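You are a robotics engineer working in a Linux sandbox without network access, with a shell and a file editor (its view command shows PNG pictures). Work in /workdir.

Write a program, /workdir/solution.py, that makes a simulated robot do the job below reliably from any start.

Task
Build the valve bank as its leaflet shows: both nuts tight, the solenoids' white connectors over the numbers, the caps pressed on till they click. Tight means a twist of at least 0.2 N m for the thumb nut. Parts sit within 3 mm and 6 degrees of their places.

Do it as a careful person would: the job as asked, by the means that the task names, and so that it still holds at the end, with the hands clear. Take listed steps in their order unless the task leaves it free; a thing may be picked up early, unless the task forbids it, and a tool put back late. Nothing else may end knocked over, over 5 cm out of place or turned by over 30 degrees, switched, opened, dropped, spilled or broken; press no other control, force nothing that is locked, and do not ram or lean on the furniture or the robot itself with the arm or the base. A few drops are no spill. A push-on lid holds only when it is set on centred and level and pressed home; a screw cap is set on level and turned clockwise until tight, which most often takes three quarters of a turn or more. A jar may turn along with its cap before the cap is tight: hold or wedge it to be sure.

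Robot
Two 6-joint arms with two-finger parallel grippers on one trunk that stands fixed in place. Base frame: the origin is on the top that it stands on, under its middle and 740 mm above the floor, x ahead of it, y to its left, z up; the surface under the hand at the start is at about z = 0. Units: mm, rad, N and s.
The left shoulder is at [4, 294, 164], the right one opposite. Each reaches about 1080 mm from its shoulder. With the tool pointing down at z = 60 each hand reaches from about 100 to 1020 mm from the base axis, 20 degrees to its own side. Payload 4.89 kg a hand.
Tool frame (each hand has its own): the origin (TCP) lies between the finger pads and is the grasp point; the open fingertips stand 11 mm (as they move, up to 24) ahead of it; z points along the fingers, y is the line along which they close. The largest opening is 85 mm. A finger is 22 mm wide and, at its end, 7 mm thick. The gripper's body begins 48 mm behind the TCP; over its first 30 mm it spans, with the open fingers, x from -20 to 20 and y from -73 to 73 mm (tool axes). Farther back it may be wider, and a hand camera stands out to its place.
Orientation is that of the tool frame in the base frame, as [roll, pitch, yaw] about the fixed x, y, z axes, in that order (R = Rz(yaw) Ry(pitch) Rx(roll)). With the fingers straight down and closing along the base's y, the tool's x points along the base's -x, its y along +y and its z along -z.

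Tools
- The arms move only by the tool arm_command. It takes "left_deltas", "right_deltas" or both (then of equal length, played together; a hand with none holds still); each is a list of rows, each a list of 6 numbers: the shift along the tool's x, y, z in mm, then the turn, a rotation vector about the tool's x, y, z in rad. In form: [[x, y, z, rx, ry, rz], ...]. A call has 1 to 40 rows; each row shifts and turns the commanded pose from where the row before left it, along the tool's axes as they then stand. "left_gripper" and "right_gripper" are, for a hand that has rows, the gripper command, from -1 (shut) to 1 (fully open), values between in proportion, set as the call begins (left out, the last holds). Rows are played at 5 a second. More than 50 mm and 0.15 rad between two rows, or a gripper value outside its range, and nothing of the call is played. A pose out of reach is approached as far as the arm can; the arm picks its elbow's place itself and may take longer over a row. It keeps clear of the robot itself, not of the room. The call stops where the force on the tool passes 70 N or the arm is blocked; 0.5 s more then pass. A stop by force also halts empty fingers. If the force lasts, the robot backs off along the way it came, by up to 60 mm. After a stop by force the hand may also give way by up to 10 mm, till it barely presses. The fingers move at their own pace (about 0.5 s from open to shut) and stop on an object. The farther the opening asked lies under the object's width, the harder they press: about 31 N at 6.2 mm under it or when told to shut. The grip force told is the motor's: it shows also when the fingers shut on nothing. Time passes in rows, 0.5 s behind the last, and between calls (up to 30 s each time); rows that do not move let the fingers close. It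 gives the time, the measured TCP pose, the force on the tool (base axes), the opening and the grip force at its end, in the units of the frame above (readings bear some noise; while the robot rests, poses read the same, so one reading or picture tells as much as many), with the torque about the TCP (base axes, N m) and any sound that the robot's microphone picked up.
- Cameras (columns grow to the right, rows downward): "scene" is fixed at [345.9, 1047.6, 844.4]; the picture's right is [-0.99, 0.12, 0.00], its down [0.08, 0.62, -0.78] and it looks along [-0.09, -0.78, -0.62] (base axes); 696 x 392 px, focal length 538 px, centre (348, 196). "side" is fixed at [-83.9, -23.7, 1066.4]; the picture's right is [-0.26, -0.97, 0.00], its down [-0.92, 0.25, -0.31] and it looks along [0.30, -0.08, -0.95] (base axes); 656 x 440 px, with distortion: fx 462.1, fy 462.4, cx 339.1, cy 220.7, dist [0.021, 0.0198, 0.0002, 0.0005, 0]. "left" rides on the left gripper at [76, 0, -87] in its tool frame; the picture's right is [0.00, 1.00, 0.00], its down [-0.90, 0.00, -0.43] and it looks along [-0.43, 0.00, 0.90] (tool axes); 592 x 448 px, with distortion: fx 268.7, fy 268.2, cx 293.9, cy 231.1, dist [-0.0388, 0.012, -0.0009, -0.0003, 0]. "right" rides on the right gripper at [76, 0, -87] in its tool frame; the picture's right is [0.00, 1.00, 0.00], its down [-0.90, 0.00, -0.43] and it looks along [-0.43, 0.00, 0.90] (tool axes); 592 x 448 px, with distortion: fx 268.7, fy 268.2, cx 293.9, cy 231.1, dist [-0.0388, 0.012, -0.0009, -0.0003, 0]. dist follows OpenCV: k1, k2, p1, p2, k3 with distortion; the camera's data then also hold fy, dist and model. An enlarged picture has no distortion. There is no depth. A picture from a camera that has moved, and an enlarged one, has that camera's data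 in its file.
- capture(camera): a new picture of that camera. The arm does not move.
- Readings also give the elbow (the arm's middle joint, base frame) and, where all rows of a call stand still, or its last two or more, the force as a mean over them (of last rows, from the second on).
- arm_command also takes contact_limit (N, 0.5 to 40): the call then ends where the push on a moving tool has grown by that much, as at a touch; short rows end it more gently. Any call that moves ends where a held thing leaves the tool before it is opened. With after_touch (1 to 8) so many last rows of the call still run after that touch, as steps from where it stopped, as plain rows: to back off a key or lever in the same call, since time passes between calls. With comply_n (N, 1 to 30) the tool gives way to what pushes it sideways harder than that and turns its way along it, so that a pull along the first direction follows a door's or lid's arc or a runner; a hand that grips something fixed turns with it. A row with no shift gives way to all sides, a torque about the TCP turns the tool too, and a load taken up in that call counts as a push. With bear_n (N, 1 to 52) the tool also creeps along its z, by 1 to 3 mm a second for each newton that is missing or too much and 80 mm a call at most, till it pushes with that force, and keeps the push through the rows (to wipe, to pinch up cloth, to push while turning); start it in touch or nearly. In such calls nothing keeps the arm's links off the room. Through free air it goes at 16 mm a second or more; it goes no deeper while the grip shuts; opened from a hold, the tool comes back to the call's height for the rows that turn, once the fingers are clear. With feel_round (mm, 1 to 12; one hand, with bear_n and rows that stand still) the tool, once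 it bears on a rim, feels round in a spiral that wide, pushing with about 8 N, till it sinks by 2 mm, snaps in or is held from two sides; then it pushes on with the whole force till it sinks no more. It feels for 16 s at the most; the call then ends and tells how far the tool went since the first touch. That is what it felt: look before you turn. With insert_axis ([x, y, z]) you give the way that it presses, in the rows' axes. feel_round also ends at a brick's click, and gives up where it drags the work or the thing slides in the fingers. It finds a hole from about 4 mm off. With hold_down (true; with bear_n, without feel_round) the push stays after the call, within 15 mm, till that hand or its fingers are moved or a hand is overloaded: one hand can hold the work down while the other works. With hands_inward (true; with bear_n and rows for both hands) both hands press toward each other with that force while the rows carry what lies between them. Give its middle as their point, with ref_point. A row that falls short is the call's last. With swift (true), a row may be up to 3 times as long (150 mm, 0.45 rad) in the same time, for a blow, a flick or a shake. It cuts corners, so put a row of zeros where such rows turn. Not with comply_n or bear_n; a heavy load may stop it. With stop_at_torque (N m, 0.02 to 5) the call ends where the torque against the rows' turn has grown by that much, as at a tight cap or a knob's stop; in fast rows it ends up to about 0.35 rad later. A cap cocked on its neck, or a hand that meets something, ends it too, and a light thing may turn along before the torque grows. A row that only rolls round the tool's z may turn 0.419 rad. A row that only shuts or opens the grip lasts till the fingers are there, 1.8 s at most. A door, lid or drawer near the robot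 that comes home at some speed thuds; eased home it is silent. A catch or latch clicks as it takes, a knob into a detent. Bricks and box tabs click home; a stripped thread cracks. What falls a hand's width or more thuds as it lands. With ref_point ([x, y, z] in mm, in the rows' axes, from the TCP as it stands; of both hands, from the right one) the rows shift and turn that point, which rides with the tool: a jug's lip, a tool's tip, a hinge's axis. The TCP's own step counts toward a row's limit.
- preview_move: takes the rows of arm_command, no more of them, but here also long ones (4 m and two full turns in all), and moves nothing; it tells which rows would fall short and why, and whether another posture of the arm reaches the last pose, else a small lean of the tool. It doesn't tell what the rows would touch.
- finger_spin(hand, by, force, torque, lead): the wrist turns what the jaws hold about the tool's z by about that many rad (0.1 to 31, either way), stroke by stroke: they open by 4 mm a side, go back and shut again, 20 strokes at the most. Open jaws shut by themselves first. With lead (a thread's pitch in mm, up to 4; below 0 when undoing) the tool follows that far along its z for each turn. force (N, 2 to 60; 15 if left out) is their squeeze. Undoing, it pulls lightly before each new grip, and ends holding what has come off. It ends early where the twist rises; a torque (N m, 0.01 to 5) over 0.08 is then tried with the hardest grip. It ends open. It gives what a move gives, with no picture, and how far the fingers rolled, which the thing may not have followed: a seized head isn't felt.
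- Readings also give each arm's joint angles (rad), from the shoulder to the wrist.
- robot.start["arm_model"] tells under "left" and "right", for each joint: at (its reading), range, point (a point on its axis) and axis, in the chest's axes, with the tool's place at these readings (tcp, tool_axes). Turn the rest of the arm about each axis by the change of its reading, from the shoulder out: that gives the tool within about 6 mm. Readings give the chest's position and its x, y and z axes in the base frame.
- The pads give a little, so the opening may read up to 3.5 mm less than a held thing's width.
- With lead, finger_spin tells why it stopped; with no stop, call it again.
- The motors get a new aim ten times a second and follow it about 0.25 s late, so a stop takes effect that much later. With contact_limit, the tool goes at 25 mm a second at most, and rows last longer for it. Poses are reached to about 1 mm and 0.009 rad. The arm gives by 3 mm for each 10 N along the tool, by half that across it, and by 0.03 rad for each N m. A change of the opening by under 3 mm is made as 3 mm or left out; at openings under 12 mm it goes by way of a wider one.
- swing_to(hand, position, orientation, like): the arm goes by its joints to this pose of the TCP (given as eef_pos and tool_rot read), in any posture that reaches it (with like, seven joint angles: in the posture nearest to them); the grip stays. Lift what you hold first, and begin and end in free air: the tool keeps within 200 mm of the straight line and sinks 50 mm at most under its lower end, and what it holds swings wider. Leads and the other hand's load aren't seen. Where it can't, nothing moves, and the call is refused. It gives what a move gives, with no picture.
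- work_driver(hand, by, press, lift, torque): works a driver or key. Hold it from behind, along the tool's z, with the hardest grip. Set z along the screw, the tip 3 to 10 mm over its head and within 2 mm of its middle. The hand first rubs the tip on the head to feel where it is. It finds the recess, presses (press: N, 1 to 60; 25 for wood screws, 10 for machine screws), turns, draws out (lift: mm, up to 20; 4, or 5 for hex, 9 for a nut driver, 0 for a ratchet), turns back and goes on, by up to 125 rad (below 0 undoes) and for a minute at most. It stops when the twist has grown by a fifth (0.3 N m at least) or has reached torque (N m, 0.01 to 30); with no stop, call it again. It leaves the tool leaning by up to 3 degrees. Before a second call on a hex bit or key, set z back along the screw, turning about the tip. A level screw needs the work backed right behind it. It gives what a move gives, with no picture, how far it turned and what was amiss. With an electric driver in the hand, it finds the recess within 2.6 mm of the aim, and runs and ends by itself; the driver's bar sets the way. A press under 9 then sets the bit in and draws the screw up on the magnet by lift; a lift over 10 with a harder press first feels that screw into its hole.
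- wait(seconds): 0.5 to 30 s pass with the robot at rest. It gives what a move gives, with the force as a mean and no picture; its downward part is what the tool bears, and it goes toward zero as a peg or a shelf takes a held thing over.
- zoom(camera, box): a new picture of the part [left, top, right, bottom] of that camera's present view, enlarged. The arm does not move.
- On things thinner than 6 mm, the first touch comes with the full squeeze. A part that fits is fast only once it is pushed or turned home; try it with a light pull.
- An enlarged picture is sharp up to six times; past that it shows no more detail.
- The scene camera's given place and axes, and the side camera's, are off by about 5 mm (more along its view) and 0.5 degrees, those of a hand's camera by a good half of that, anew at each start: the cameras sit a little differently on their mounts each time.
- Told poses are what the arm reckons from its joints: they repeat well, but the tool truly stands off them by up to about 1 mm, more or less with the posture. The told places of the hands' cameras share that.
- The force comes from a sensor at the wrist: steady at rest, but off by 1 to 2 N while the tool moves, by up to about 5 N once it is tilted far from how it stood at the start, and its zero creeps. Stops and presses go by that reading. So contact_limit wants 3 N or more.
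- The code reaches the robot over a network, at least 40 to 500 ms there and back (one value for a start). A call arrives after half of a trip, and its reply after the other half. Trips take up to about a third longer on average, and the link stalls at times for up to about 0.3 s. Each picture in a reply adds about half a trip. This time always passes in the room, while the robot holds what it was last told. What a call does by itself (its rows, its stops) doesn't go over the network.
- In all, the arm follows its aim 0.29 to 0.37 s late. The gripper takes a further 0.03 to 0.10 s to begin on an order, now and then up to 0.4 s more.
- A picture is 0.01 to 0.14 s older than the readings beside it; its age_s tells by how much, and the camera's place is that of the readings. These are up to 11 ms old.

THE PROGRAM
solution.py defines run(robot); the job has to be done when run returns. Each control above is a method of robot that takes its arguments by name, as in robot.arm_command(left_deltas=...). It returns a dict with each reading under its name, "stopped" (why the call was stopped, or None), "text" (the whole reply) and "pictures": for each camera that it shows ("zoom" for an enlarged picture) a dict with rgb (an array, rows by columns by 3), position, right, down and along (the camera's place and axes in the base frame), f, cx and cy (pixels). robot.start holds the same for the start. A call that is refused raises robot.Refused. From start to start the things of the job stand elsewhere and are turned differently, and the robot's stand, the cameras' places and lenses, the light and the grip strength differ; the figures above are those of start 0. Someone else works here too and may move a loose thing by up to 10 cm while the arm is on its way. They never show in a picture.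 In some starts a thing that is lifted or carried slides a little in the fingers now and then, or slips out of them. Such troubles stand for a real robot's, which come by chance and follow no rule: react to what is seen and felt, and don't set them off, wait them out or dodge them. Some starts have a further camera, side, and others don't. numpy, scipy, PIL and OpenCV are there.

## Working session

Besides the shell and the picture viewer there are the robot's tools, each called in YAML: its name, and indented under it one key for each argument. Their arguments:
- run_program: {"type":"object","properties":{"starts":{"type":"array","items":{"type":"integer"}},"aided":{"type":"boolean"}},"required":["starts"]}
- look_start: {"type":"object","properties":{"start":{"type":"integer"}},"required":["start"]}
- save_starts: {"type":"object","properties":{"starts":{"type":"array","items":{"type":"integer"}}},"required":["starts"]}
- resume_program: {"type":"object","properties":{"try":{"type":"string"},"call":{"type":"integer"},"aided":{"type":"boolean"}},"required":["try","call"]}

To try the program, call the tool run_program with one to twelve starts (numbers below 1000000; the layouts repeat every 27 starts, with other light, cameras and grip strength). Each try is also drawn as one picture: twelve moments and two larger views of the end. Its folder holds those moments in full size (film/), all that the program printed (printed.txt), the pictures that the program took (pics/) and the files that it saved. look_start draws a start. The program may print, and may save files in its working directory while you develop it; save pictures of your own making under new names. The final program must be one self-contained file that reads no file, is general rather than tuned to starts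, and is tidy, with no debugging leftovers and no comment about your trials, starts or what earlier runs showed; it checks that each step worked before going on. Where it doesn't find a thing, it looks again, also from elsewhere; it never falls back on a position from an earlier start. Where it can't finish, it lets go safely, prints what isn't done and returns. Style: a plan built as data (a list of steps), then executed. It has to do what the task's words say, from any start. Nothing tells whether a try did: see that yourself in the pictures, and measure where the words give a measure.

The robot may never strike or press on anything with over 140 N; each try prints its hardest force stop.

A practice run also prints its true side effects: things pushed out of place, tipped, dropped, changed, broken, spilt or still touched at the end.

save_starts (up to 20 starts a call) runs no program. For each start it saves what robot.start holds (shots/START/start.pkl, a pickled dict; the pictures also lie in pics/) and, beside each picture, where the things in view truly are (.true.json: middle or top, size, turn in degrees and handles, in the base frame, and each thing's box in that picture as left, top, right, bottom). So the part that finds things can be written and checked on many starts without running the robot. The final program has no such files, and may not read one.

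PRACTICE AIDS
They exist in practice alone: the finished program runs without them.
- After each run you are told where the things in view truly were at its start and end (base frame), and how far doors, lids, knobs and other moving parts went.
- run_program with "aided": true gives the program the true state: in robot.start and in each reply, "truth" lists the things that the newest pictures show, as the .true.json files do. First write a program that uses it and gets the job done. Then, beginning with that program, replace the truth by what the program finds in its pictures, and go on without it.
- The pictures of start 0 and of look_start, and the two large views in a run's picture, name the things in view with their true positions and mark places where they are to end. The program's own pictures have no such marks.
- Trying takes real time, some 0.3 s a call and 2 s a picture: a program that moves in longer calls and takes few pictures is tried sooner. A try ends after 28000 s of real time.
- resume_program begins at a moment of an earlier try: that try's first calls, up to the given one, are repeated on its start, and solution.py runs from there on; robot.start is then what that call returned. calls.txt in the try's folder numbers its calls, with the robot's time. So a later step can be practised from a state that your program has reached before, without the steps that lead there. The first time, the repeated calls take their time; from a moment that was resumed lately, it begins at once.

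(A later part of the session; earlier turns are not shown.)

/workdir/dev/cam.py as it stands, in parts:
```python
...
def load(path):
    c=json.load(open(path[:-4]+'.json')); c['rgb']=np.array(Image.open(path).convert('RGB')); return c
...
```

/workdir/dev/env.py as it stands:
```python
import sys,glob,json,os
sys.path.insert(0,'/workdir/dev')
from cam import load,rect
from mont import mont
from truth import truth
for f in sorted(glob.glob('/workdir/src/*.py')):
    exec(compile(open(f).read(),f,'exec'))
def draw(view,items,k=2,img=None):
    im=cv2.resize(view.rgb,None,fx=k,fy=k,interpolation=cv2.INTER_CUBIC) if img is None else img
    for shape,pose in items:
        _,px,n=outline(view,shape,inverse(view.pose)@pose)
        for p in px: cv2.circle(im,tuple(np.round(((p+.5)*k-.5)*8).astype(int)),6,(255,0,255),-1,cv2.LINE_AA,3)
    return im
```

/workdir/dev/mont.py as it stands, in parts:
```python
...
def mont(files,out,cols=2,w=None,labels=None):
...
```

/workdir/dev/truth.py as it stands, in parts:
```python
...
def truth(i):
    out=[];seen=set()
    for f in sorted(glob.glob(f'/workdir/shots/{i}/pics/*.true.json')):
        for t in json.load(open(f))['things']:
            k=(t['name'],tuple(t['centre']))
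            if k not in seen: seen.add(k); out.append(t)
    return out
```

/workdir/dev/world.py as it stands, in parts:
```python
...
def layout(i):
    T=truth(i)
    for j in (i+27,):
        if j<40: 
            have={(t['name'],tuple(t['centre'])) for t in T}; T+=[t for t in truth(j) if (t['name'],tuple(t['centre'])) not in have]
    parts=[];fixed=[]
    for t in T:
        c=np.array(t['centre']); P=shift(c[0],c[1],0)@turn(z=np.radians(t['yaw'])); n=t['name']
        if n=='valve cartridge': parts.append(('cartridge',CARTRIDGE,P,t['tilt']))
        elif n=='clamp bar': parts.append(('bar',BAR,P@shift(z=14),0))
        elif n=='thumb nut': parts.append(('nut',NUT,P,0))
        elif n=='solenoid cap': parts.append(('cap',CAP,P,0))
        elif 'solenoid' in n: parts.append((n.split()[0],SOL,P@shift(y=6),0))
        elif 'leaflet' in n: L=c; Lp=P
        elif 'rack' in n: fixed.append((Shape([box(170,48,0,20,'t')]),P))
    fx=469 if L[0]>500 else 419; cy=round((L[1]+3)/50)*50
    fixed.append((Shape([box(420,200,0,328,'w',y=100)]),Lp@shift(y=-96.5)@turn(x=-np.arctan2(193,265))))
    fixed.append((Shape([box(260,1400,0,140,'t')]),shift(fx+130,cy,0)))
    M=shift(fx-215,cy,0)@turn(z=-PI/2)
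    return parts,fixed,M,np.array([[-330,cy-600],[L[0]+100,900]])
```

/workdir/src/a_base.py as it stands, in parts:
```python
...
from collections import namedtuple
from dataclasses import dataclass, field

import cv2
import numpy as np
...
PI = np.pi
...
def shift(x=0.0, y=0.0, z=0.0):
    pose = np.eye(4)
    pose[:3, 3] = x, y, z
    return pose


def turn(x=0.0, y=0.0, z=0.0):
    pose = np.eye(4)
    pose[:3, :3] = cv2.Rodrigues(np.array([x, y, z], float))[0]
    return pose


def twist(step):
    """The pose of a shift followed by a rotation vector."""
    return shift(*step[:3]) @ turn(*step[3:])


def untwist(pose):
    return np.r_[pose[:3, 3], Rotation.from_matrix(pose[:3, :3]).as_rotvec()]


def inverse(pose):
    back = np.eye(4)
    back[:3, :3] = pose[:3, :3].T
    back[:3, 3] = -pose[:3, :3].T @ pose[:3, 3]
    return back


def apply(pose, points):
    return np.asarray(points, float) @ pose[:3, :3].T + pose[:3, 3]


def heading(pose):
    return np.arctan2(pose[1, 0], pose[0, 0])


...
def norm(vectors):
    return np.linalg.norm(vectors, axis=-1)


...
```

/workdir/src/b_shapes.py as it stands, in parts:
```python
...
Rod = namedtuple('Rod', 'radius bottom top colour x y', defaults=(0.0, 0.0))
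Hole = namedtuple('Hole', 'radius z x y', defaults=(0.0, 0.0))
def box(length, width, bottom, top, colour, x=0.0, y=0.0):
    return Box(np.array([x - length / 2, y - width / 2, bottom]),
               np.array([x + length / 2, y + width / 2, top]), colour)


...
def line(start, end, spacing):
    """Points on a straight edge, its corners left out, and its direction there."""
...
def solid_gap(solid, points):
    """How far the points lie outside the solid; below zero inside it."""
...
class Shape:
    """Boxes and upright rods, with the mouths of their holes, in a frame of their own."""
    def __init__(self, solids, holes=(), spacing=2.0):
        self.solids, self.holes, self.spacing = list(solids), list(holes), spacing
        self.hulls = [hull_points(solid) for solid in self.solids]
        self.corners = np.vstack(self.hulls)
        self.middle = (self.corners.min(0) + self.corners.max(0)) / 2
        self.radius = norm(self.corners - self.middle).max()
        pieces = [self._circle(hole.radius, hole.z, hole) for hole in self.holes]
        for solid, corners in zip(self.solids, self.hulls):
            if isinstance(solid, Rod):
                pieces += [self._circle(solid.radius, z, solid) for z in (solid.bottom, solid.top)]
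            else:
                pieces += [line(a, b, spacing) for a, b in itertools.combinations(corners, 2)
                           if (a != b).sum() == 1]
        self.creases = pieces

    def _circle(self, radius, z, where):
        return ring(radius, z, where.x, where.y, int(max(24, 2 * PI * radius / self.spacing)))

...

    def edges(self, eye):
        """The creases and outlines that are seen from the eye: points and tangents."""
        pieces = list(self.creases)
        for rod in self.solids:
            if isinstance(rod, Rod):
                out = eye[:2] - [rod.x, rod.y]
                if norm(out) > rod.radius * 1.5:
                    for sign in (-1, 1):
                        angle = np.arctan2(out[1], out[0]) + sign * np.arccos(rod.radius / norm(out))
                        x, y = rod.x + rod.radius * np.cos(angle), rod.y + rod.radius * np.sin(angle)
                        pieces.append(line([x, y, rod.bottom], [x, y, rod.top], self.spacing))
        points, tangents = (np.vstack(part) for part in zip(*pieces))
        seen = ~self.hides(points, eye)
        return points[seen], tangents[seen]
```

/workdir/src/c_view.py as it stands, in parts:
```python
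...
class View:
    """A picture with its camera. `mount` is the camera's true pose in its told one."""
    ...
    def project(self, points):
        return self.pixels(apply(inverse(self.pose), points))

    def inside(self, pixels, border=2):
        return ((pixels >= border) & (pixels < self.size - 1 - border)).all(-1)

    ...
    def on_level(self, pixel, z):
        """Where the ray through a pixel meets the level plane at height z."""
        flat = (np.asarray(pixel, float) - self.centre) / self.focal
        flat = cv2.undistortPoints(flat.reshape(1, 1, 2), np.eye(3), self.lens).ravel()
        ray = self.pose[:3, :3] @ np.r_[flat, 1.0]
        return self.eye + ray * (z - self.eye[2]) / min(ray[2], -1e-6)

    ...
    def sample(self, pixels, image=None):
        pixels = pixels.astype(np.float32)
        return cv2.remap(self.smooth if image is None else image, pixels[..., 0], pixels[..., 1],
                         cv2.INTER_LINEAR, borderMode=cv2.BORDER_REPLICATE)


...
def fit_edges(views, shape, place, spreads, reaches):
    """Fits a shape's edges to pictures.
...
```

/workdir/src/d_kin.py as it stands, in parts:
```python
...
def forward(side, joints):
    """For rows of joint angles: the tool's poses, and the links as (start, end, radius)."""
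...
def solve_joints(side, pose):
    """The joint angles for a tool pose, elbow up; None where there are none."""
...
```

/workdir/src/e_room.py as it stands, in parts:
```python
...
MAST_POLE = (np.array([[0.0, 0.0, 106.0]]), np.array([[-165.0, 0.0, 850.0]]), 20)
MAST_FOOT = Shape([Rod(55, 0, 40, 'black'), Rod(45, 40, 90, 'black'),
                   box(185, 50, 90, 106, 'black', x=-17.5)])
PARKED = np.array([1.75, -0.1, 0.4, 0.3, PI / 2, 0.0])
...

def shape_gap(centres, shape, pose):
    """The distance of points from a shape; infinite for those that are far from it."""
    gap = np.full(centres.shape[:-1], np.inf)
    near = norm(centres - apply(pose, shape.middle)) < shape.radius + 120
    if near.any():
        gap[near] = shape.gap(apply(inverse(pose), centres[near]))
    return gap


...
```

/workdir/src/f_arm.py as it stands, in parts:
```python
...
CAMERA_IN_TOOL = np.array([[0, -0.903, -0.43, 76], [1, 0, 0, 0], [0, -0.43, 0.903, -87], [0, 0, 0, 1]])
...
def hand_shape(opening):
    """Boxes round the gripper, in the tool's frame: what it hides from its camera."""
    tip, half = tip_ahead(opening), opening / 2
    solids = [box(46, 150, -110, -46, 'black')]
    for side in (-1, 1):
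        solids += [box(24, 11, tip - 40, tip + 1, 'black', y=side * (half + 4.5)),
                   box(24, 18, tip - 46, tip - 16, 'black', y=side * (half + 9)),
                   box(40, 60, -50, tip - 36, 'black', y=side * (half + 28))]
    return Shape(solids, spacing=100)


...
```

View /workdir/tmp/a.png

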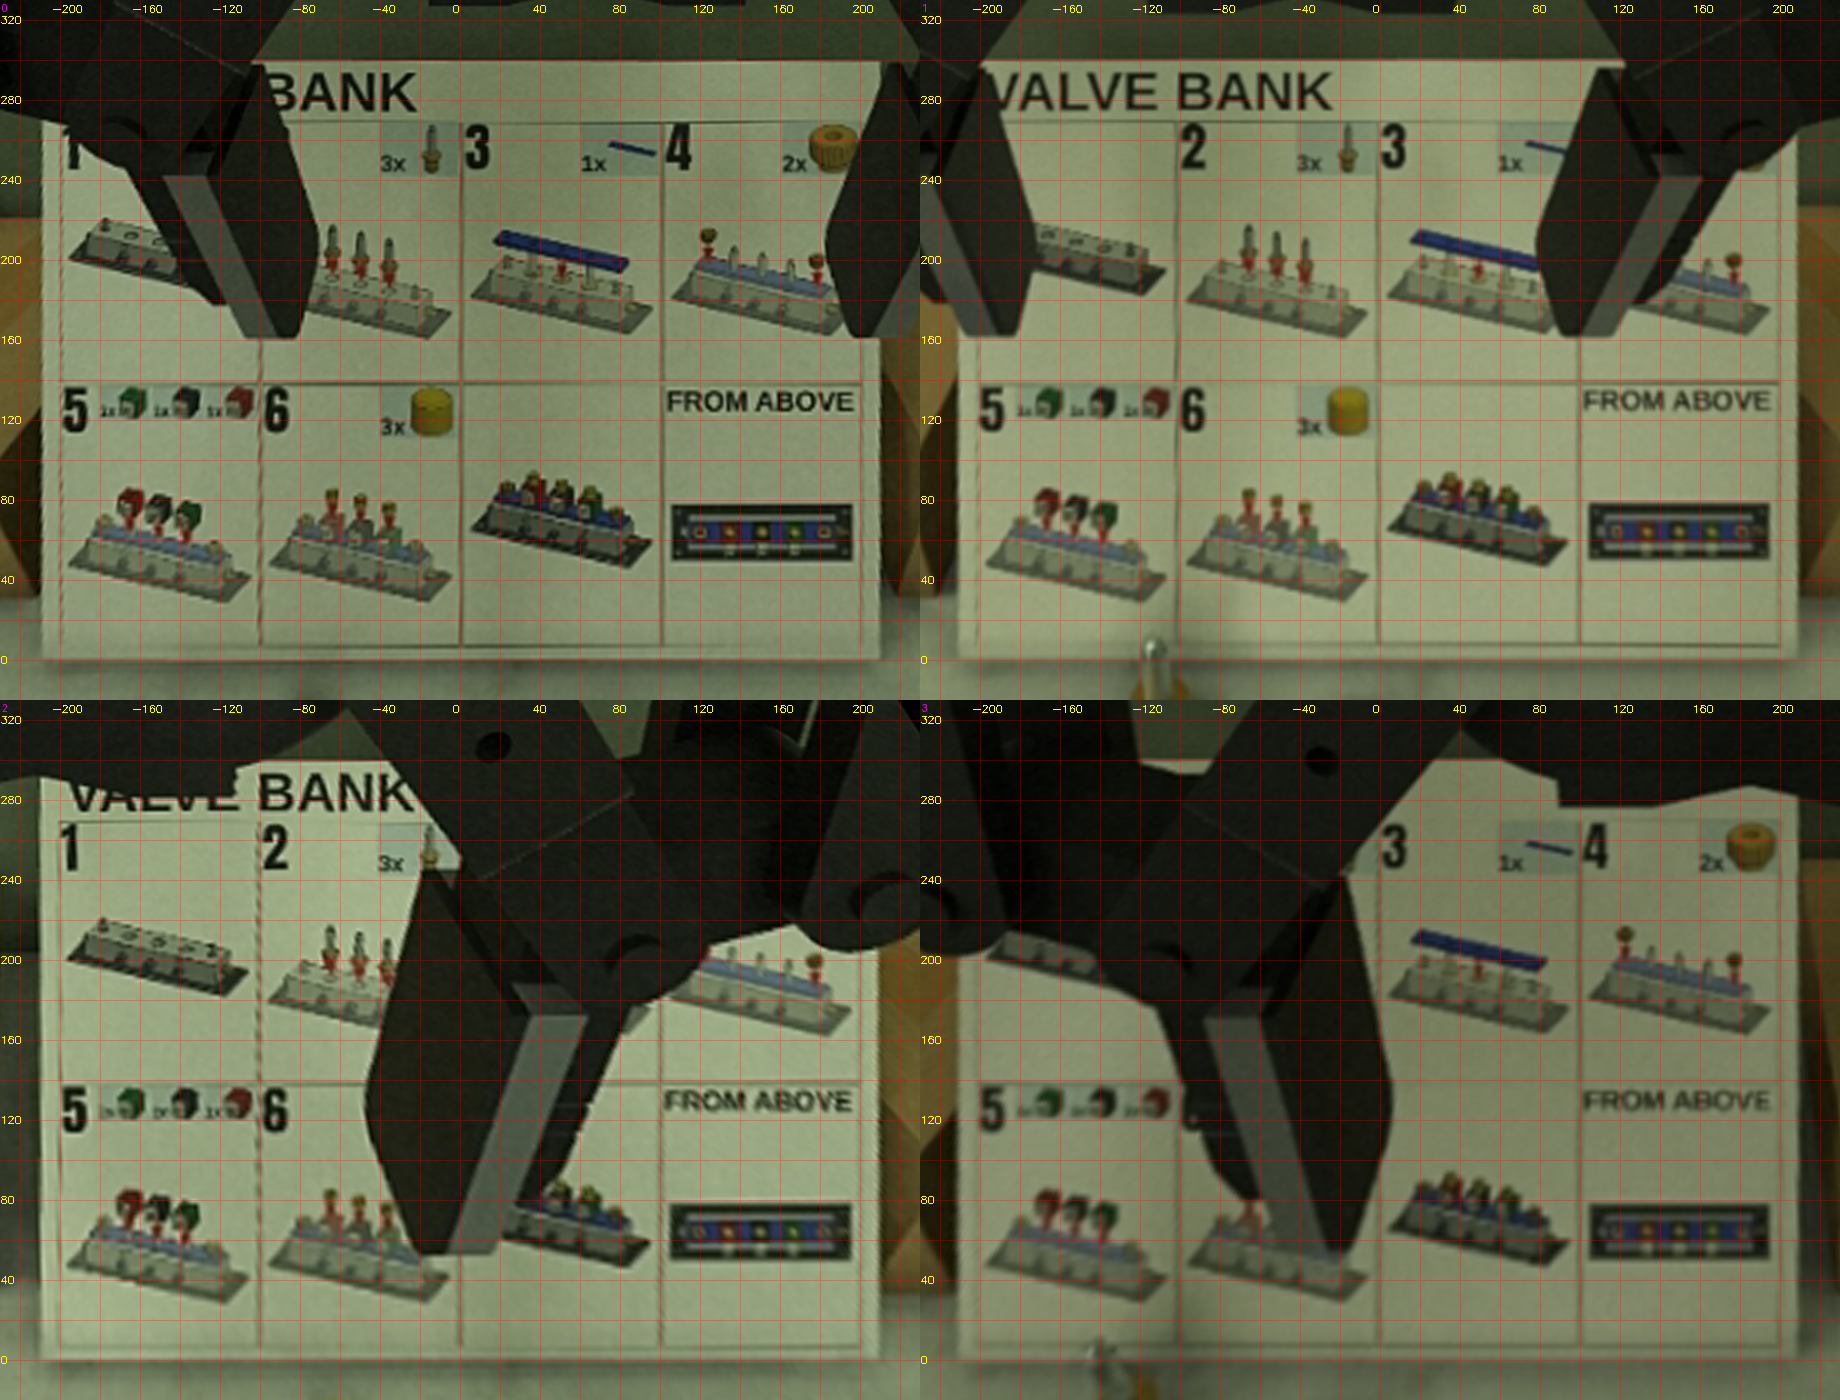

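```bash
cd /workdir
python3 - <<'E'
import re
p='/workdir/src/b_shapes.py'; s=open(p).read()
old=s[s.index("        pieces = [self._circle(hole.radius"):s.index("    def _circle")]
new='''
    @cached_property
    def creases(self):
        pieces = [self._circle(hole.radius, hole.z, hole) for hole in self.holes]
        for solid, corners in zip(self.solids, self.hulls):
            if isinstance(solid, Rod):
                pieces += [self._circle(solid.radius, z, solid) for z in (solid.bottom, solid.top)]
            else:
                pieces += [line(a, b, self.spacing) for a, b in itertools.combinations(corners, 2)
                           if (a != b).sum() == 1]
        return pieces

'''
s=s.replace(old,new); open(p,'w').write(s)
p='/workdir/src/a_base.py'; s=open(p).read()
s=s.replace("from dataclasses import dataclass, field\n","from dataclasses import dataclass\nfrom functools import cached_property\n"); open(p,'w').write(s)
E
cat > src/g_things.py <<'E'


# ---------------------------------------------------------------- the things of the job

STATIONS, STUDS = (-52.0, 0.0, 52.0), (-100.0, 100.0)
DECK, BAR_TOP, STEM_TOP = 45.0, 57.7, 99.0

# The manifold's x runs from station 1 to station 3; its numbers and ports are on its -y side.
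MANIFOLD = Shape([box(290, 90, 0, 6, 'black'), box(236, 56, 6, DECK, 'steel')],
                 [Hole(10.4, DECK - 1, x) for x in STATIONS], spacing=4)
FITTINGS = Shape([box(22, 15, 14, 30, 'brass', x=129), box(18, 18, 12, 30, 'steel', x=-127)]
                 + [box(17, 14, 12, 29, 'steel', x, -35) for x in STATIONS]
                 + [Rod(4, DECK, 66, 'steel', x) for x in STUDS])
MANIFOLD_WHOLE = Shape(MANIFOLD.solids + FITTINGS.solids)

# The leaflet's x runs along its foot, its y up the sheet. Its pictures serve as landmarks.
LEAFLET_SLOPE = shift(z=6) @ turn(x=PI / 3)
ABOVE_PANEL = shift(150.5, 64), 91 / 290
LEAFLET = Shape([box(420, 300, -3, 0, 'white', y=150), box(91, 28, 0, 0.3, 'black', 150.5, 64),
                 box(21, 24, 0, 0.3, 'yellow', -14.5, 124.5), box(23, 22, 0, 0.3, 'brass', 186, 256),
                 box(30, 8, 0, 0.3, 'blue', 34, 208), box(30, 8, 0, 0.3, 'blue', 67, 201)], spacing=5)
LEAFLET_STAND = Shape([box(426, 304, -200, 1, 'any', y=150)])
CARTON_HEIGHT, CARTON_DEPTH = 135.0, 260.0


@dataclass(eq=False)
class Kind:
    """A kind of loose thing. `attitudes` are the ways it can rest, the proper one first."""
    name: str
    shape: Shape
    colour: str
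    count: int
    attitudes: list
    is_round: bool = False

    def resting(self, attitude):
        """The pose in which it rests so on the origin."""
        middle = apply(attitude, self.shape.middle)
        return shift(-middle[0], -middle[1], -apply(attitude, self.shape.corners)[:, 2].min()) @ attitude


@dataclass(eq=False)
class Part:
    kind: Kind
    pose: np.ndarray
    merit: float = 0.0

    @property
    def middle(self):
        return apply(self.pose, self.kind.shape.middle)

    @property
    def thing(self):
        return self.kind.shape, self.pose


UPRIGHT, UPENDED, LYING = np.eye(4), turn(y=PI), turn(y=PI / 2)
CARTRIDGE = Kind('cartridge', Shape([Rod(10, 0, 23, 'brass'), Rod(14, 23, 27, 'brass'),
                                     Rod(6, 27, 66, 'steel'), Rod(4, 66, 77, 'steel')]),
                 'brass', 3, [UPRIGHT, turn(y=1.765), turn(y=1.4)], True)
BAR = Kind('clamp bar', Shape([box(232, 36, 0, 8, 'blue')], [Hole(6.4, 8, x) for x in STATIONS]
                              + [Hole(4.2, 8, x) for x in STUDS], spacing=3), 'blue', 1, [UPRIGHT])
NUT = Kind('thumb nut', Shape([Rod(7, 0, 6, 'brass'), Rod(12.3, 6, 18, 'brass')],
                              [Hole(4.25, 18), Hole(4.25, 0)]),
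           'brass', 2, [UPRIGHT, UPENDED, LYING, turn(y=0.85)], True)
CAP = Kind('cap', Shape([Rod(9.5, 0, 14.5, 'yellow')], [Hole(4.2, 0)]),
           'yellow', 3, [UPRIGHT, UPENDED, LYING], True)
SOLENOIDS = [Kind(f'{colour} solenoid',
                  Shape([box(30, 34, 0, 32, colour), box(20, 12, 6, 25, 'white', y=-23)],
                        [Hole(6.5, 32), Hole(6.5, 0)]),
                  colour, 1, [UPRIGHT, LYING, turn(x=-PI / 2), turn(x=PI / 2)])
             for colour in ('red', 'black', 'green')]
RACK = Kind('rack', Shape([box(170, 48, 0, 20, 'tan')], spacing=4), 'tan', 1, [UPRIGHT])
BAR_REST = Kind('bar rest', Shape([box(12, 60, 0, 14, 'tan', x) for x in (-75, 75)]
                                  + [box(138, 16, 0, 7, 'tan')], spacing=4), 'tan', 1, [UPRIGHT])
KINDS = [BAR, RACK, BAR_REST, CARTRIDGE, NUT, CAP, *SOLENOIDS]
E
cat > src/h_chart.py <<'E'


# ---------------------------------------------------------------- finding things

# Hues (degrees) once the bench's own colour is divided out.
HUES = {'red': (-20, 15), 'tan': (15, 36.5), 'brass': (36.5, 46.7), 'yellow': (46.7, 65),
        'green': (110, 165), 'blue': (218, 255)}
LEAST_SATURATION, BLACK_LEVEL = 0.3, 0.5
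CHART_CELLS = 800


def disc(radius):
    size = 2 * int(round(radius)) + 1
    return cv2.getStructuringElement(cv2.MORPH_ELLIPSE, (size, size))


def fill(canvas, cells, value):
    corners = cv2.convexHull(np.clip(cells * 16, -1e6, 1e6).astype(np.int32))
    cv2.fillConvexPoly(canvas, corners, value, shift=4)


class Chart:
    """A picture laid flat on the bench, with a mask for each colour.

    The colours of the view's screens, the things already known, are left out of the masks.
    `blind` marks where they, or the picture's border, may hide something.
    """

    def __init__(self, view, bench):
        self.view, self.eye = view, view.eye
        self.cell = self.eye[2] / 270
        self.origin = view.on_level(view.centre, 0)[:2] - self.cell * CHART_CELLS / 2
        steps = np.arange(CHART_CELLS) * self.cell
        self.x, self.y = np.meshgrid(self.origin[0] + steps, self.origin[1] + steps)
        pixels = view.project(np.dstack([self.x, self.y, 0 * self.x]))
        outside = ~view.inside(pixels)
        hidden = self.shadow(view.screens, 2)
        on_bench = ((bench[0, 0] < self.x) & (self.x < bench[1, 0])
                    & (bench[0, 1] < self.y) & (self.y < bench[1, 1]))
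        self.blind = outside | hidden
        rgb = view.sample(pixels) + 6
        bare = on_bench & ~self.blind & (norm(np.dstack([self.x, self.y]) - self.eye[:2]) < self.eye[2])
        white = np.median(rgb[bare] if bare.sum() > 500 else rgb[~outside], axis=0)
        hue, saturation, self.light = cv2.split(cv2.cvtColor(rgb / white, cv2.COLOR_RGB2HSV))
        hue = (hue + 30) % 360 - 30
        self.masks = {}
        for colour, (low, high) in HUES.items():
            known = self.shadow(view.screens, 4, ('any', colour))
            self.masks[colour] = ((low < hue) & (hue <= high) & (saturation > LEAST_SATURATION)
                                  & ~outside & ~known)
        self.masks['black'] = ((self.light < BLACK_LEVEL) & (saturation < LEAST_SATURATION + 0.1)
                               & ~self.blind & on_bench)

    def cells(self, points):
        """Where points show in the chart."""
        reach = self.eye[2] / np.maximum(self.eye[2] - points[..., 2:], 1.0)
        return (self.eye[:2] + (points[..., :2] - self.eye[:2]) * reach - self.origin) / self.cell

    def point(self, cell, z):
        """The point at height z that shows in a cell."""
        out = self.origin + np.asarray(cell) * self.cell - self.eye[:2]
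        return np.r_[self.eye[:2] + out * (1 - z / self.eye[2]), z]

    def shadow(self, things, margin, colours=None):
        """The cells that the things' solids, or those of some colours, cover."""
        canvas = np.zeros((CHART_CELLS, CHART_CELLS), np.uint8)
        for shape, pose in things:
            for solid, hull in zip(shape.solids, shape.hulls):
                points = apply(pose, hull)
                if (colours is None or solid.colour in colours) and points[:, 2].min() < self.eye[2]:
                    fill(canvas, self.cells(points), 1)
        return cv2.dilate(canvas, disc(margin / self.cell)) > 0

    def blobs(self, colour, width, least_area):
        """Patches of a colour that are at least so wide: (middle cell, area), the largest first."""
        mask = cv2.morphologyEx(self.masks[colour].astype(np.uint8), cv2.MORPH_OPEN,
                                disc(width / 2 / self.cell))
        _, _, stats, middles = cv2.connectedComponentsWithStats(mask)
        areas = stats[1:, cv2.CC_STAT_AREA] * self.cell ** 2
        return [(middles[k + 1], areas[k]) for k in np.argsort(-areas) if areas[k] > least_area]

    def match(self, shape, pose, reach):
        """Slides a shape over the bench to where its colours agree best with the chart.

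        Returns the area (mm2) that agrees less that which doesn't, the shape's own area
        and the pose.
        """
        hulls = [self.cells(apply(pose, hull)) for hull in shape.hulls]
        low, high = np.vstack(hulls).min(0), np.vstack(hulls).max(0)
        slack = int(reach / self.cell) + 1
        low, high = np.floor(low).astype(int), np.ceil(high).astype(int) + 1
        if (high - low).max() > 2 * CHART_CELLS:
            return -np.inf, 1.0, pose
        eye = np.clip(apply(inverse(pose), self.eye), shape.corners.min(0), shape.corners.max(0))
        drawn = np.zeros((high - low)[::-1], np.uint8)
        colours = list(self.masks)
        for index in np.argsort([-solid.low[2] if shape is LEAFLET and False else
                                 -solid_gap(solid, eye) for solid in shape.solids]):
            colour = shape.solids[index].colour
            fill(drawn, hulls[index] - low, colours.index(colour) + 1 if colour in colours else 0)
        blind = window(self.blind, low - slack, high + slack, 1)
        scores = np.zeros((2 * slack + 1, 2 * slack + 1), np.float32)
        for label in np.unique(drawn[drawn > 0]):
            shown = window(self.masks[colours[label - 1]], low - slack, high + slack, 0)
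            scores += cv2.matchTemplate(np.where(shown > 0, 1, 0.8 * blind - 1).astype(np.float32),
                                        (drawn == label).astype(np.float32), cv2.TM_CCORR)
        _, best, _, place = cv2.minMaxLoc(scores)
        z = apply(pose, shape.middle)[2]
        slide = (np.array(place) - slack) * self.cell * (1 - z / self.eye[2])
        return best * self.cell ** 2, (drawn > 0).sum() * self.cell ** 2, shift(*slide) @ pose

    def placed(self, shape, pose, colour, cell):
        """The pose, shifted over the bench till the shape's solids of a colour show in a cell."""
        points = np.vstack([hull for solid, hull in zip(shape.solids, shape.hulls)
                            if solid.colour == colour])
        anchor = apply(pose, (points.min(0) + points.max(0)) / 2)
        return shift(*(self.point(cell, anchor[2]) - anchor)) @ pose


def window(mask, low, high, beyond):
    """A part of a mask, which may reach over its border."""
    size = tuple(int(n) for n in high - low)
    return cv2.warpAffine(mask.view(np.uint8), np.float32([[1, 0, -low[0]], [0, 1, -low[1]]]), size,
                          flags=cv2.INTER_NEAREST, borderValue=beyond)


def refine(views, shape, pose, spreads, reaches):
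    """Fits a shape that is near a pose. `spreads` are for base x, y, z and turns about them."""
    middle = shift(*apply(pose, shape.middle))

    def moved(values):
        return middle @ twist(values) @ inverse(middle) @ pose

    fit = fit_edges(views, shape, lambda values, view: inverse(view.pose) @ moved(values),
                    np.maximum(spreads, 1e-4), reaches)
    return moved(fit.values), fit


def rest_poses(kind):
    """The poses in which a kind of thing may rest on the origin, with the odds against each."""
    for rank, attitude in enumerate(kind.attitudes):
        spins = 1 if kind.is_round and abs(attitude[2, 2]) > 0.99 else 24
        for yaw in np.arange(spins) * (PI if kind.shape.radius > 60 else 2 * PI) / spins:
            yield turn(z=yaw) @ kind.resting(attitude), 0.06 * min(rank, 1)


def identify(chart, kinds, cell, level):
    """The part that best explains a patch of colour; None if nothing fits it."""
    guesses = []
    for kind in kinds:
        for pose, odds in rest_poses(kind):
            pose = chart.placed(kind.shape, shift(z=level(kind)) @ pose, kind.colour, cell)
            guesses.append((*chart.match(kind.shape, pose, 6 + kind.shape.radius / 3), kind, odds))
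    return guesses
E
python3 - <<'E'
p='/workdir/src/h_chart.py'; s=open(p).read()
s=s.replace("""np.argsort([-solid.low[2] if shape is LEAFLET and False else
                                 -solid_gap(solid, eye) for solid in shape.solids]):""","np.argsort([-solid_gap(solid, eye) for solid in shape.solids]):")
open(p,'w').write(s)
E
```

```text
(no output)
```

```bash
cd /workdir; python3 - <<'E'
p='/workdir/src/b_shapes.py'; s=open(p).read()
s=s.replace('''    def edges(self, eye):''','''    def far_to_near(self, eye):
        """The solids' numbers, in an order in which later ones hide earlier ones."""
        low = np.array([hull.min(0) for hull in self.hulls])
        high = np.array([hull.max(0) for hull in self.hulls])
        before = (((low[:, None] >= high) & (eye > high)) | ((high[:, None] <= low) & (eye < low))).any(2)
        return np.argsort(before.sum(1) - before.sum(0))

    def edges(self, eye):''')
open(p,'w').write(s)
p='/workdir/src/h_chart.py'; s=open(p).read()
s=s.replace("""        eye = np.clip(apply(inverse(pose), self.eye), shape.corners.min(0), shape.corners.max(0))
""","")
s=s.replace("np.argsort([-solid_gap(solid, eye) for solid in shape.solids]):","shape.far_to_near(apply(inverse(pose), self.eye)):")
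s=s[:s.index("def rest_poses")]
s+='''def find_manifold(charts):
    """The manifold's pose; None if it doesn't show."""
    guesses = []
    for chart in charts:
        ahead = shift(*chart.view.on_level(chart.view.centre, 0))
        rough = [chart.match(MANIFOLD_WHOLE, ahead @ turn(z=yaw), 300) for yaw in np.arange(60) * PI / 60]
        pose = max(rough, key=lambda guess: guess.agreed).pose
        guesses += [chart.match(MANIFOLD_WHOLE, pose @ turn(z=yaw + flip), 20)
                    for yaw in (-0.025, 0, 0.025) for flip in (0, PI)]
    pose = max(guesses, key=lambda guess: guess.agreed).pose
    pose, fit = refine([chart.view for chart in charts], MANIFOLD, pose, (8, 8, 0, 0, 0, 0.05), (8, 6, 6))
    return pose if fit.support > 0.4 else None


def find_leaflet(charts):
    """The leaflet's pose, found by its picture of a cap; None if it doesn't show."""
    guesses = [chart.match(LEAFLET, chart.placed(LEAFLET, turn(z=yaw) @ LEAFLET_SLOPE, 'yellow', cell), 6)
               for chart in charts for cell, _ in chart.blobs('yellow', 8, 400)
               for yaw in np.linspace(-0.7, 0.7, 29) - PI / 2]
    if not guesses:
        return None
    pose = max(guesses, key=lambda guess: guess.agreed).pose
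    pose, fit = refine([chart.view for chart in charts], LEAFLET, pose, (8, 8, 0, 0, 0, 0.05), (10, 6, 6))
    return pose if fit.support > 0.4 else None


def find_cartons(charts):
    """How far ahead the row of cartons begins; None if it doesn't show."""
    fronts = []
    for chart in charts:
        card = (chart.masks['tan'] | chart.masks['brass']).astype(np.uint8)
        wide = cv2.morphologyEx(card, cv2.MORPH_OPEN, np.ones((int(90 / chart.cell),) * 2, np.uint8))
        wide = cv2.dilate(wide, np.ones((1, int(200 / chart.cell)), np.uint8))
        strip = cv2.morphologyEx(card, cv2.MORPH_OPEN, np.ones((int(40 / chart.cell), 1), np.uint8))
        _, labels = cv2.connectedComponents(strip)
        cartons = np.isin(labels, labels[(wide & strip) > 0])
        fronts += list(chart.x[0, cartons.argmax(1)[cartons.any(1)]])
    return np.percentile(fronts, 20) if fronts else None


def find_wall(charts, span):
    """Where, to the robot's right, the light bench ends at a dark wall; None if it doesn't show."""
    sides = np.arange(-450.0, -900.0, -4.0)
    points = np.dstack([*np.meshgrid(np.linspace(*span, 30), sides), np.zeros((len(sides), 30))])
    lights = []
    for chart in charts:
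        column, row = np.clip(chart.cells(points), 0, CHART_CELLS - 1).astype(int).transpose(2, 0, 1)
        lights.append(np.ma.masked_array(chart.light[row, column], chart.blind[row, column]))
    light = np.ma.log(np.ma.median(np.ma.hstack(lights), axis=1))
    drops = (light[:-4] - light[4:]).filled(0)
    return sides[np.argmax(drops > 0.8 * drops.max()) + 2] if drops.max() > 0.25 else None


def rest_poses(kind):
    """The poses in which a kind of thing may rest on the origin."""
    for attitude in kind.attitudes:
        spins = 1 if kind.is_round and abs(attitude[2, 2]) > 0.99 else 24
        for yaw in np.arange(spins) * (PI if kind.shape.radius > 60 else 2 * PI) / spins:
            yield turn(z=yaw) @ kind.resting(attitude)
'''
s=s.replace('''        Returns the area (mm2) that agrees less that which doesn't, the shape's own area
        and the pose.
        """''','''        `agreed` is the area (mm2) that agrees less that which doesn't, `area` the shape's own.
        """''')
s=s.replace("return -np.inf, 1.0, pose","return Guess(-np.inf, 1.0, pose)").replace("return best * self.cell ** 2, (drawn > 0).sum() * self.cell ** 2, shift(*slide) @ pose","return Guess(best * self.cell ** 2, (drawn > 0).sum() * self.cell ** 2, shift(*slide) @ pose)")
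s=s.replace("CHART_CELLS = 800\n","CHART_CELLS = 800\nGuess = namedtuple('Guess', 'agreed area pose')\n")
open(p,'w').write(s)
p='/workdir/src/e_room.py'; s=open(p).read()
s=s.replace('''def shape_gap(''','''def rod_between(start, end, radius):
    """A capsule as a shape with its pose."""
    length = norm(end - start)
    cuts = np.linspace(-0.6 * radius, length + 0.6 * radius, int(length / 80) + 2)
    pose = shift(*start)
    pose[:3, :3] = Rotation.align_vectors([end - start], [UP])[0].as_matrix()
    return Shape([Rod(radius, a, b, 'any') for a, b in zip(cuts, cuts[1:])]), pose


def arm_screens(side, joints):
    """What of an arm may stand between a camera and the bench."""
    return [rod_between(start[0], end[0], radius + 10) for start, end, radius in forward(side, joints)[1]]


def shape_gap(''')
s=s.replace("""MAST_FOOT = Shape([Rod(55, 0, 40, 'black'), Rod(45, 40, 90, 'black'),
                   box(185, 50, 90, 106, 'black', x=-17.5)])""","""MAST_FOOT = Shape([Rod(55, 0, 40, 'any'), Rod(45, 40, 90, 'any'), box(185, 50, 90, 106, 'any', x=-17.5)])""")
open(p,'w').write(s)
E
sed -i "s/'black')/'any')/; s/'black', y/'any', y/" src/f_arm.py; grep -n "any'" src/f_arm.py
sed -i "s/^SOL=.*/SOL=SOLENOIDS[0].shape/; s/'cartridge',CARTRIDGE,/'cartridge',CARTRIDGE.shape,/; s/'bar',BAR,/'bar',BAR.shape,/; s/'nut',NUT,/'nut',NUT.shape,/; s/'cap',CAP,/'cap',CAP.shape,/" dev/world.py
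cat > dev/sv.py <<'E'
exec(open('/workdir/dev/world.py').read())
import time
OLDPARK=np.array([1.75,-.1,.4,.3,PI/2,0])
SS=(2,3,5,8,10,14,15,19,21,23,24)
def views(s,cal=True):
    V=[View(load(f),np.load(f'/workdir/tmp/mount{s}.npy') if cal else None) for f in sorted(glob.glob(f'/workdir/runs/019_start{s}/pics/*_left.png'))[1:]]
    for v in V:
        T=v.told@inverse(CAMERA_IN_TOOL); T[:3,:3]=Rotation.from_matrix(T[:3,:3]).as_matrix()
        v.screens+=[(hand_shape(85),T),(MAST_FOOT,np.eye(4)),rod_between(MAST_POLE[0][0],MAST_POLE[1][0],25)]+arm_screens(1,solve_joints(1,T))+arm_screens(-1,OLDPARK)
    return V
E
cat > tmp/p1.py <<'E'
exec(open('/workdir/dev/sv.py').read())
for s in SS:
    V=views(s,False); t=[time.time()]
    C=[Chart(v,np.array([[-45,-520],[400,700]])) for v in V[:3]]; t.append(time.time())
    M=find_manifold(C); t.append(time.time()); L=find_leaflet(C); t.append(time.time()); fx=find_cartons(C); w=find_wall(C,(150,fx-30)); t.append(time.time())
    M0=np.load(f'tmp/M{s}.npy'); Lt=[t for t in truth(s) if 'leaflet' in t['name']][0]
    print(s,untwist(inverse(M0)@M)[[0,1,5]],L[:2,3]+[97.5,0]-Lt['centre'][:2],round(np.degrees(heading(L))-Lt['yaw'],1),round(fx-M0[0,3]-215),w-(M0[1,3]-597),np.diff(t))
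E
python3 tmp/p1.py
```

```text
16:    solids = [box(46, 150, -110, -46, 'any')]
18:        solids += [box(24, 11, tip - 40, tip + 1, 'any', y=side * (half + 4.5)),
19:                   box(24, 18, tip - 46, tip - 16, 'any', y=side * (half + 9)),
20:                   box(40, 60, -50, tip - 36, 'any', y=side * (half + 28))]Traceback (most recent call last):
  File "/workdir/tmp/p1.py", line 7, in <module>
    print(s,untwist(inverse(M0)@M)[[0,1,5]],L[:2,3]+[97.5,0]-Lt['centre'][:2],round(np.degrees(heading(L))-Lt['yaw'],1),round(fx-M0[0,3]-215),w-(M0[1,3]-597),np.diff(t))
                                            ~^^^^^^
TypeError: 'NoneType' object is not subscriptable
```

```bash
cd /workdir; cat > tmp/p2.py <<'E'
exec(open('/workdir/dev/sv.py').read())
C0={'brass':(200,120,0),'yellow':(255,255,0),'red':(255,0,0),'green':(0,180,0),'black':(0,0,0),'blue':(0,0,255),'tan':(255,0,255)}
def show(c):
    im=np.clip(c.light*150+40,0,255).astype(np.uint8)[...,None].repeat(3,2)
    im[c.blind]=im[c.blind]*[.6,.9,.9]
    for k,m in c.masks.items(): im[m]=C0[k]
    return im
V=views(2,False)
C=[Chart(v,np.array([[-45,-520],[400,700]])) for v in V[:3]]
mont([show(c) for c in C],'tmp/a.png',3,660)
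for chart in C:
    for cell,a in chart.blobs('yellow',8,400):
        g=max((chart.match(LEAFLET, chart.placed(LEAFLET, turn(z=yaw) @ LEAFLET_SLOPE, 'yellow', cell), 6) for yaw in np.linspace(-0.7, 0.7, 29) - PI / 2),key=lambda g:g.agreed)
        print(cell,a,g.agreed,g.area,g.pose[:3,3],heading(g.pose))
E
python3 tmp/p2.py
```

```text
[398.66  91.6 ] 707.456952537723 -318.7203027386115 2702.1938238683133 [ 288.03 -280.65    6.  ] -0.9207963267948965
[288.05 158.86] 598.0563928669411 -321.6376343032984 2512.5661871056245 [ 115.92 -172.92    6.  ] -1.1207963267948966
[228.7 188.3] 550.6494836762689 0.0 0.0 [  29.52 -139.58    6.  ] -0.9207963267948965
[538.15 417.37] 897.4326000000001 -4046.4723418701174 9820.685200000002 [496.7  -44.86   6.  ] -0.8707963267948966
[399.96 224.44] 580.0479 -2440.5789000000004 4235.444100000001 [ 289.62 -331.98    6.  ] -0.8707963267948966
[289.24 291.21] 463.30870000000004 -1575.9792000000002 3181.1432000000004 [ 127.67 -236.84    6.  ] -0.8707963267948966
[229.61 320.74] 434.12390000000005 -920.050753201294 4301.1099 [  12.37 -131.29    6.  ] -1.9207963267948966
[401.06 357.27] 401.29100000000005 -3489.0429290649417 6311.213000000001 [ 296.42 -387.21    6.  ] -0.8707963267948966
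```

View /workdir/tmp/a.png

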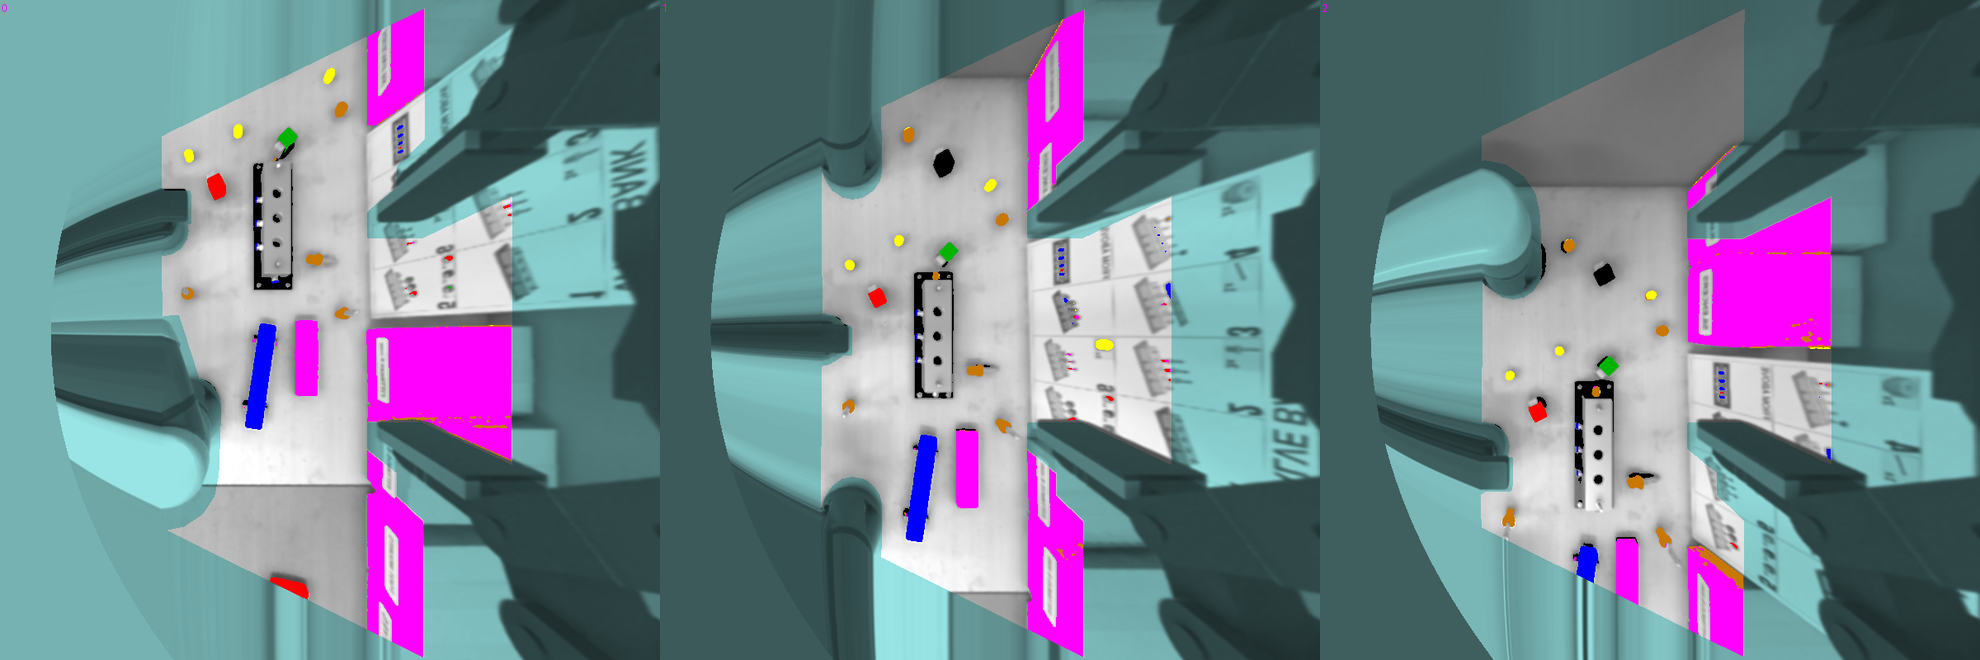

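```bash
cd /workdir; python3 - <<'E'
p='/workdir/src/h_chart.py'; s=open(p).read()
s=s.replace("""        on_bench = ((bench[0, 0] < self.x) & (self.x < bench[1, 0])
                    & (bench[0, 1] < self.y) & (self.y < bench[1, 1]))
""","""        self.on_bench = ((bench[0, 0] < self.x) & (self.x < bench[1, 0])
                         & (bench[0, 1] < self.y) & (self.y < bench[1, 1]))
""").replace("bare = on_bench & ~self.blind & (norm(np.dstack([self.x, self.y]) - self.eye[:2]) < self.eye[2])","bare = self.on_bench & ~self.blind")
s=s.replace("""        self.masks['black'] = ((self.light < BLACK_LEVEL) & (saturation < LEAST_SATURATION + 0.1)
                               & ~self.blind & on_bench)
""","""        self.masks['black'] = (self.light < BLACK_LEVEL) & (saturation < 0.4) & ~self.blind
""")
old=s[s.index("    guesses = [chart.match(LEAFLET"):s.index("def find_cartons")]
new='''    fits = []
    for chart in charts:
        for cell, _ in chart.blobs('yellow', 8, 400):
            poses = [chart.placed(LEAFLET, turn(z=yaw) @ LEAFLET_SLOPE, 'yellow', cell)
                     for yaw in np.linspace(-0.7, 0.7, 29) - PI / 2]
            pose = max((chart.match(LEAFLET, pose, 4) for pose in poses), key=agreed).pose
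            fits.append(refine([each.view for each in charts], LEAFLET, pose,
                               (8, 8, 0, 0, 0, 0.05), (12, 8, 6, 4)))
    fits = [(pose, fit) for pose, fit in fits if fit.support > 0.45 and fit.count > 150]
    return max(fits, key=lambda each: each[1].support)[0] if fits else None


'''
s=s.replace(old,new).replace("key=lambda guess: guess.agreed","key=agreed")
s=s.replace("'agreed area pose')\n","'agreed area pose')\nagreed = attrgetter('agreed')\n")
open(p,'w').write(s)
p='/workdir/src/a_base.py'; s=open(p).read()
s=s.replace("import cached_property\n","import cached_property\nfrom operator import attrgetter\n"); open(p,'w').write(s)
E
sed -i "s/box(46, 150, -110, -46, 'any')/box(46, 150, -110, -54, 'any')/" src/f_arm.py; sed -i "s/    fits = \[(pose, fit) for pose, fit in fits if fit.support > 0.45/    print([(round(f.support,2),f.count) for p,f in fits])\n&/" src/h_chart.py; python3 tmp/p1.py; sed -i '/print(\[(round(f.support/d' src/h_chart.py
```

```text
[(np.float64(0.18), 1338), (np.float64(0.16), 1373), (np.float64(0.08), 1020), (np.float64(0.91), 1017), (np.float64(0.13), 1191), (np.float64(0.18), 1324), (np.float64(0.16), 954), (np.float64(0.17), 1115)]
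2 [ 4.41 -1.37 -0.  ] [-0.61 -1.99] -0.5 3 2.212997544897007 [0.23 0.58 3.18 0.01]
[(np.float64(0.19), 1673), (np.float64(0.83), 1083), (np.float64(0.11), 737), (np.float64(0.16), 1120), (np.float64(0.08), 629), (np.float64(0.12), 1046), (np.float64(0.15), 1325)]
3 [-3.13  1.21 -0.  ] [3.56 5.1 ] -0.5 7 13.454652618116029 [0.25 0.6  3.02 0.01]
[(np.float64(0.22), 1336), (np.float64(0.19), 1115), (np.float64(0.22), 1473), (np.float64(0.22), 1139), (np.float64(0.15), 963), (np.float64(0.21), 1160), (np.float64(0.23), 1487), (np.float64(0.17), 870), (np.float64(0.19), 1093), (np.float64(0.21), 1473)]Traceback (most recent call last):
  File "/workdir/tmp/p1.py", line 7, in <module>
    print(s,untwist(inverse(M0)@M)[[0,1,5]],L[:2,3]+[97.5,0]-Lt['centre'][:2],round(np.degrees(heading(L))-Lt['yaw'],1),round(fx-M0[0,3]-215),w-(M0[1,3]-597),np.diff(t))
                                            ~^^^^^^
TypeError: 'NoneType' object is not subscriptable
```

```bash
cd /workdir; sed -i 's/views(2,False)/views(5,False)/' tmp/p2.py; python3 tmp/p2.py
```

```text
[384.6   91.95] 698.1389031550069 -232.46929758414439 1995.726916872428 [ 270.1  -283.47    6.  ] -0.8707963267948966
[475.69 189.8 ] 690.8285481481482 -1740.5955717519253 5208.627942386832 [ 407.23 -137.67    6.  ] -0.8707963267948966
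[383.81 251.62] 493.44896296296304 -2503.796589849109 4404.488891632373 [267.5  -41.32   6.  ] -0.8707963267948966
[475.5 357. ] 686.3748735253772 -2480.442052289044 8152.527088203017 [ 396.54 -131.01    6.  ] -1.0207963267948965
[382.95 150.46] 627.9599906721536 -1676.5071824545357 2818.518097668038 [ 267.36 -444.81    6.  ] -0.8707963267948966
[384.52 224.13] 547.6395267489711 -1830.5764805469319 8349.677317832648 [ 239.86 -281.28    6.  ] -1.8207963267948966
[383.57 384.28] 434.46069122085044 -3293.13902085048 6717.7115281207125 [245.37 -19.46   6.  ] -2.2707963267948967
[381.89 282.88] 479.5706222222222 -2418.353750623915 4755.436933333333 [ 265.03 -494.55    6.  ] -0.8707963267948966
[383.41 356.37] 468.5880888888889 -3580.3058666666666 6003.784888888888 [ 267.29 -386.36    6.  ] -0.8707963267948966
[382.16 516.74] 446.62302222222223 -3067.787644444444 5088.573777777778 [244.15 -72.95   6.  ] -2.1707963267948966
```

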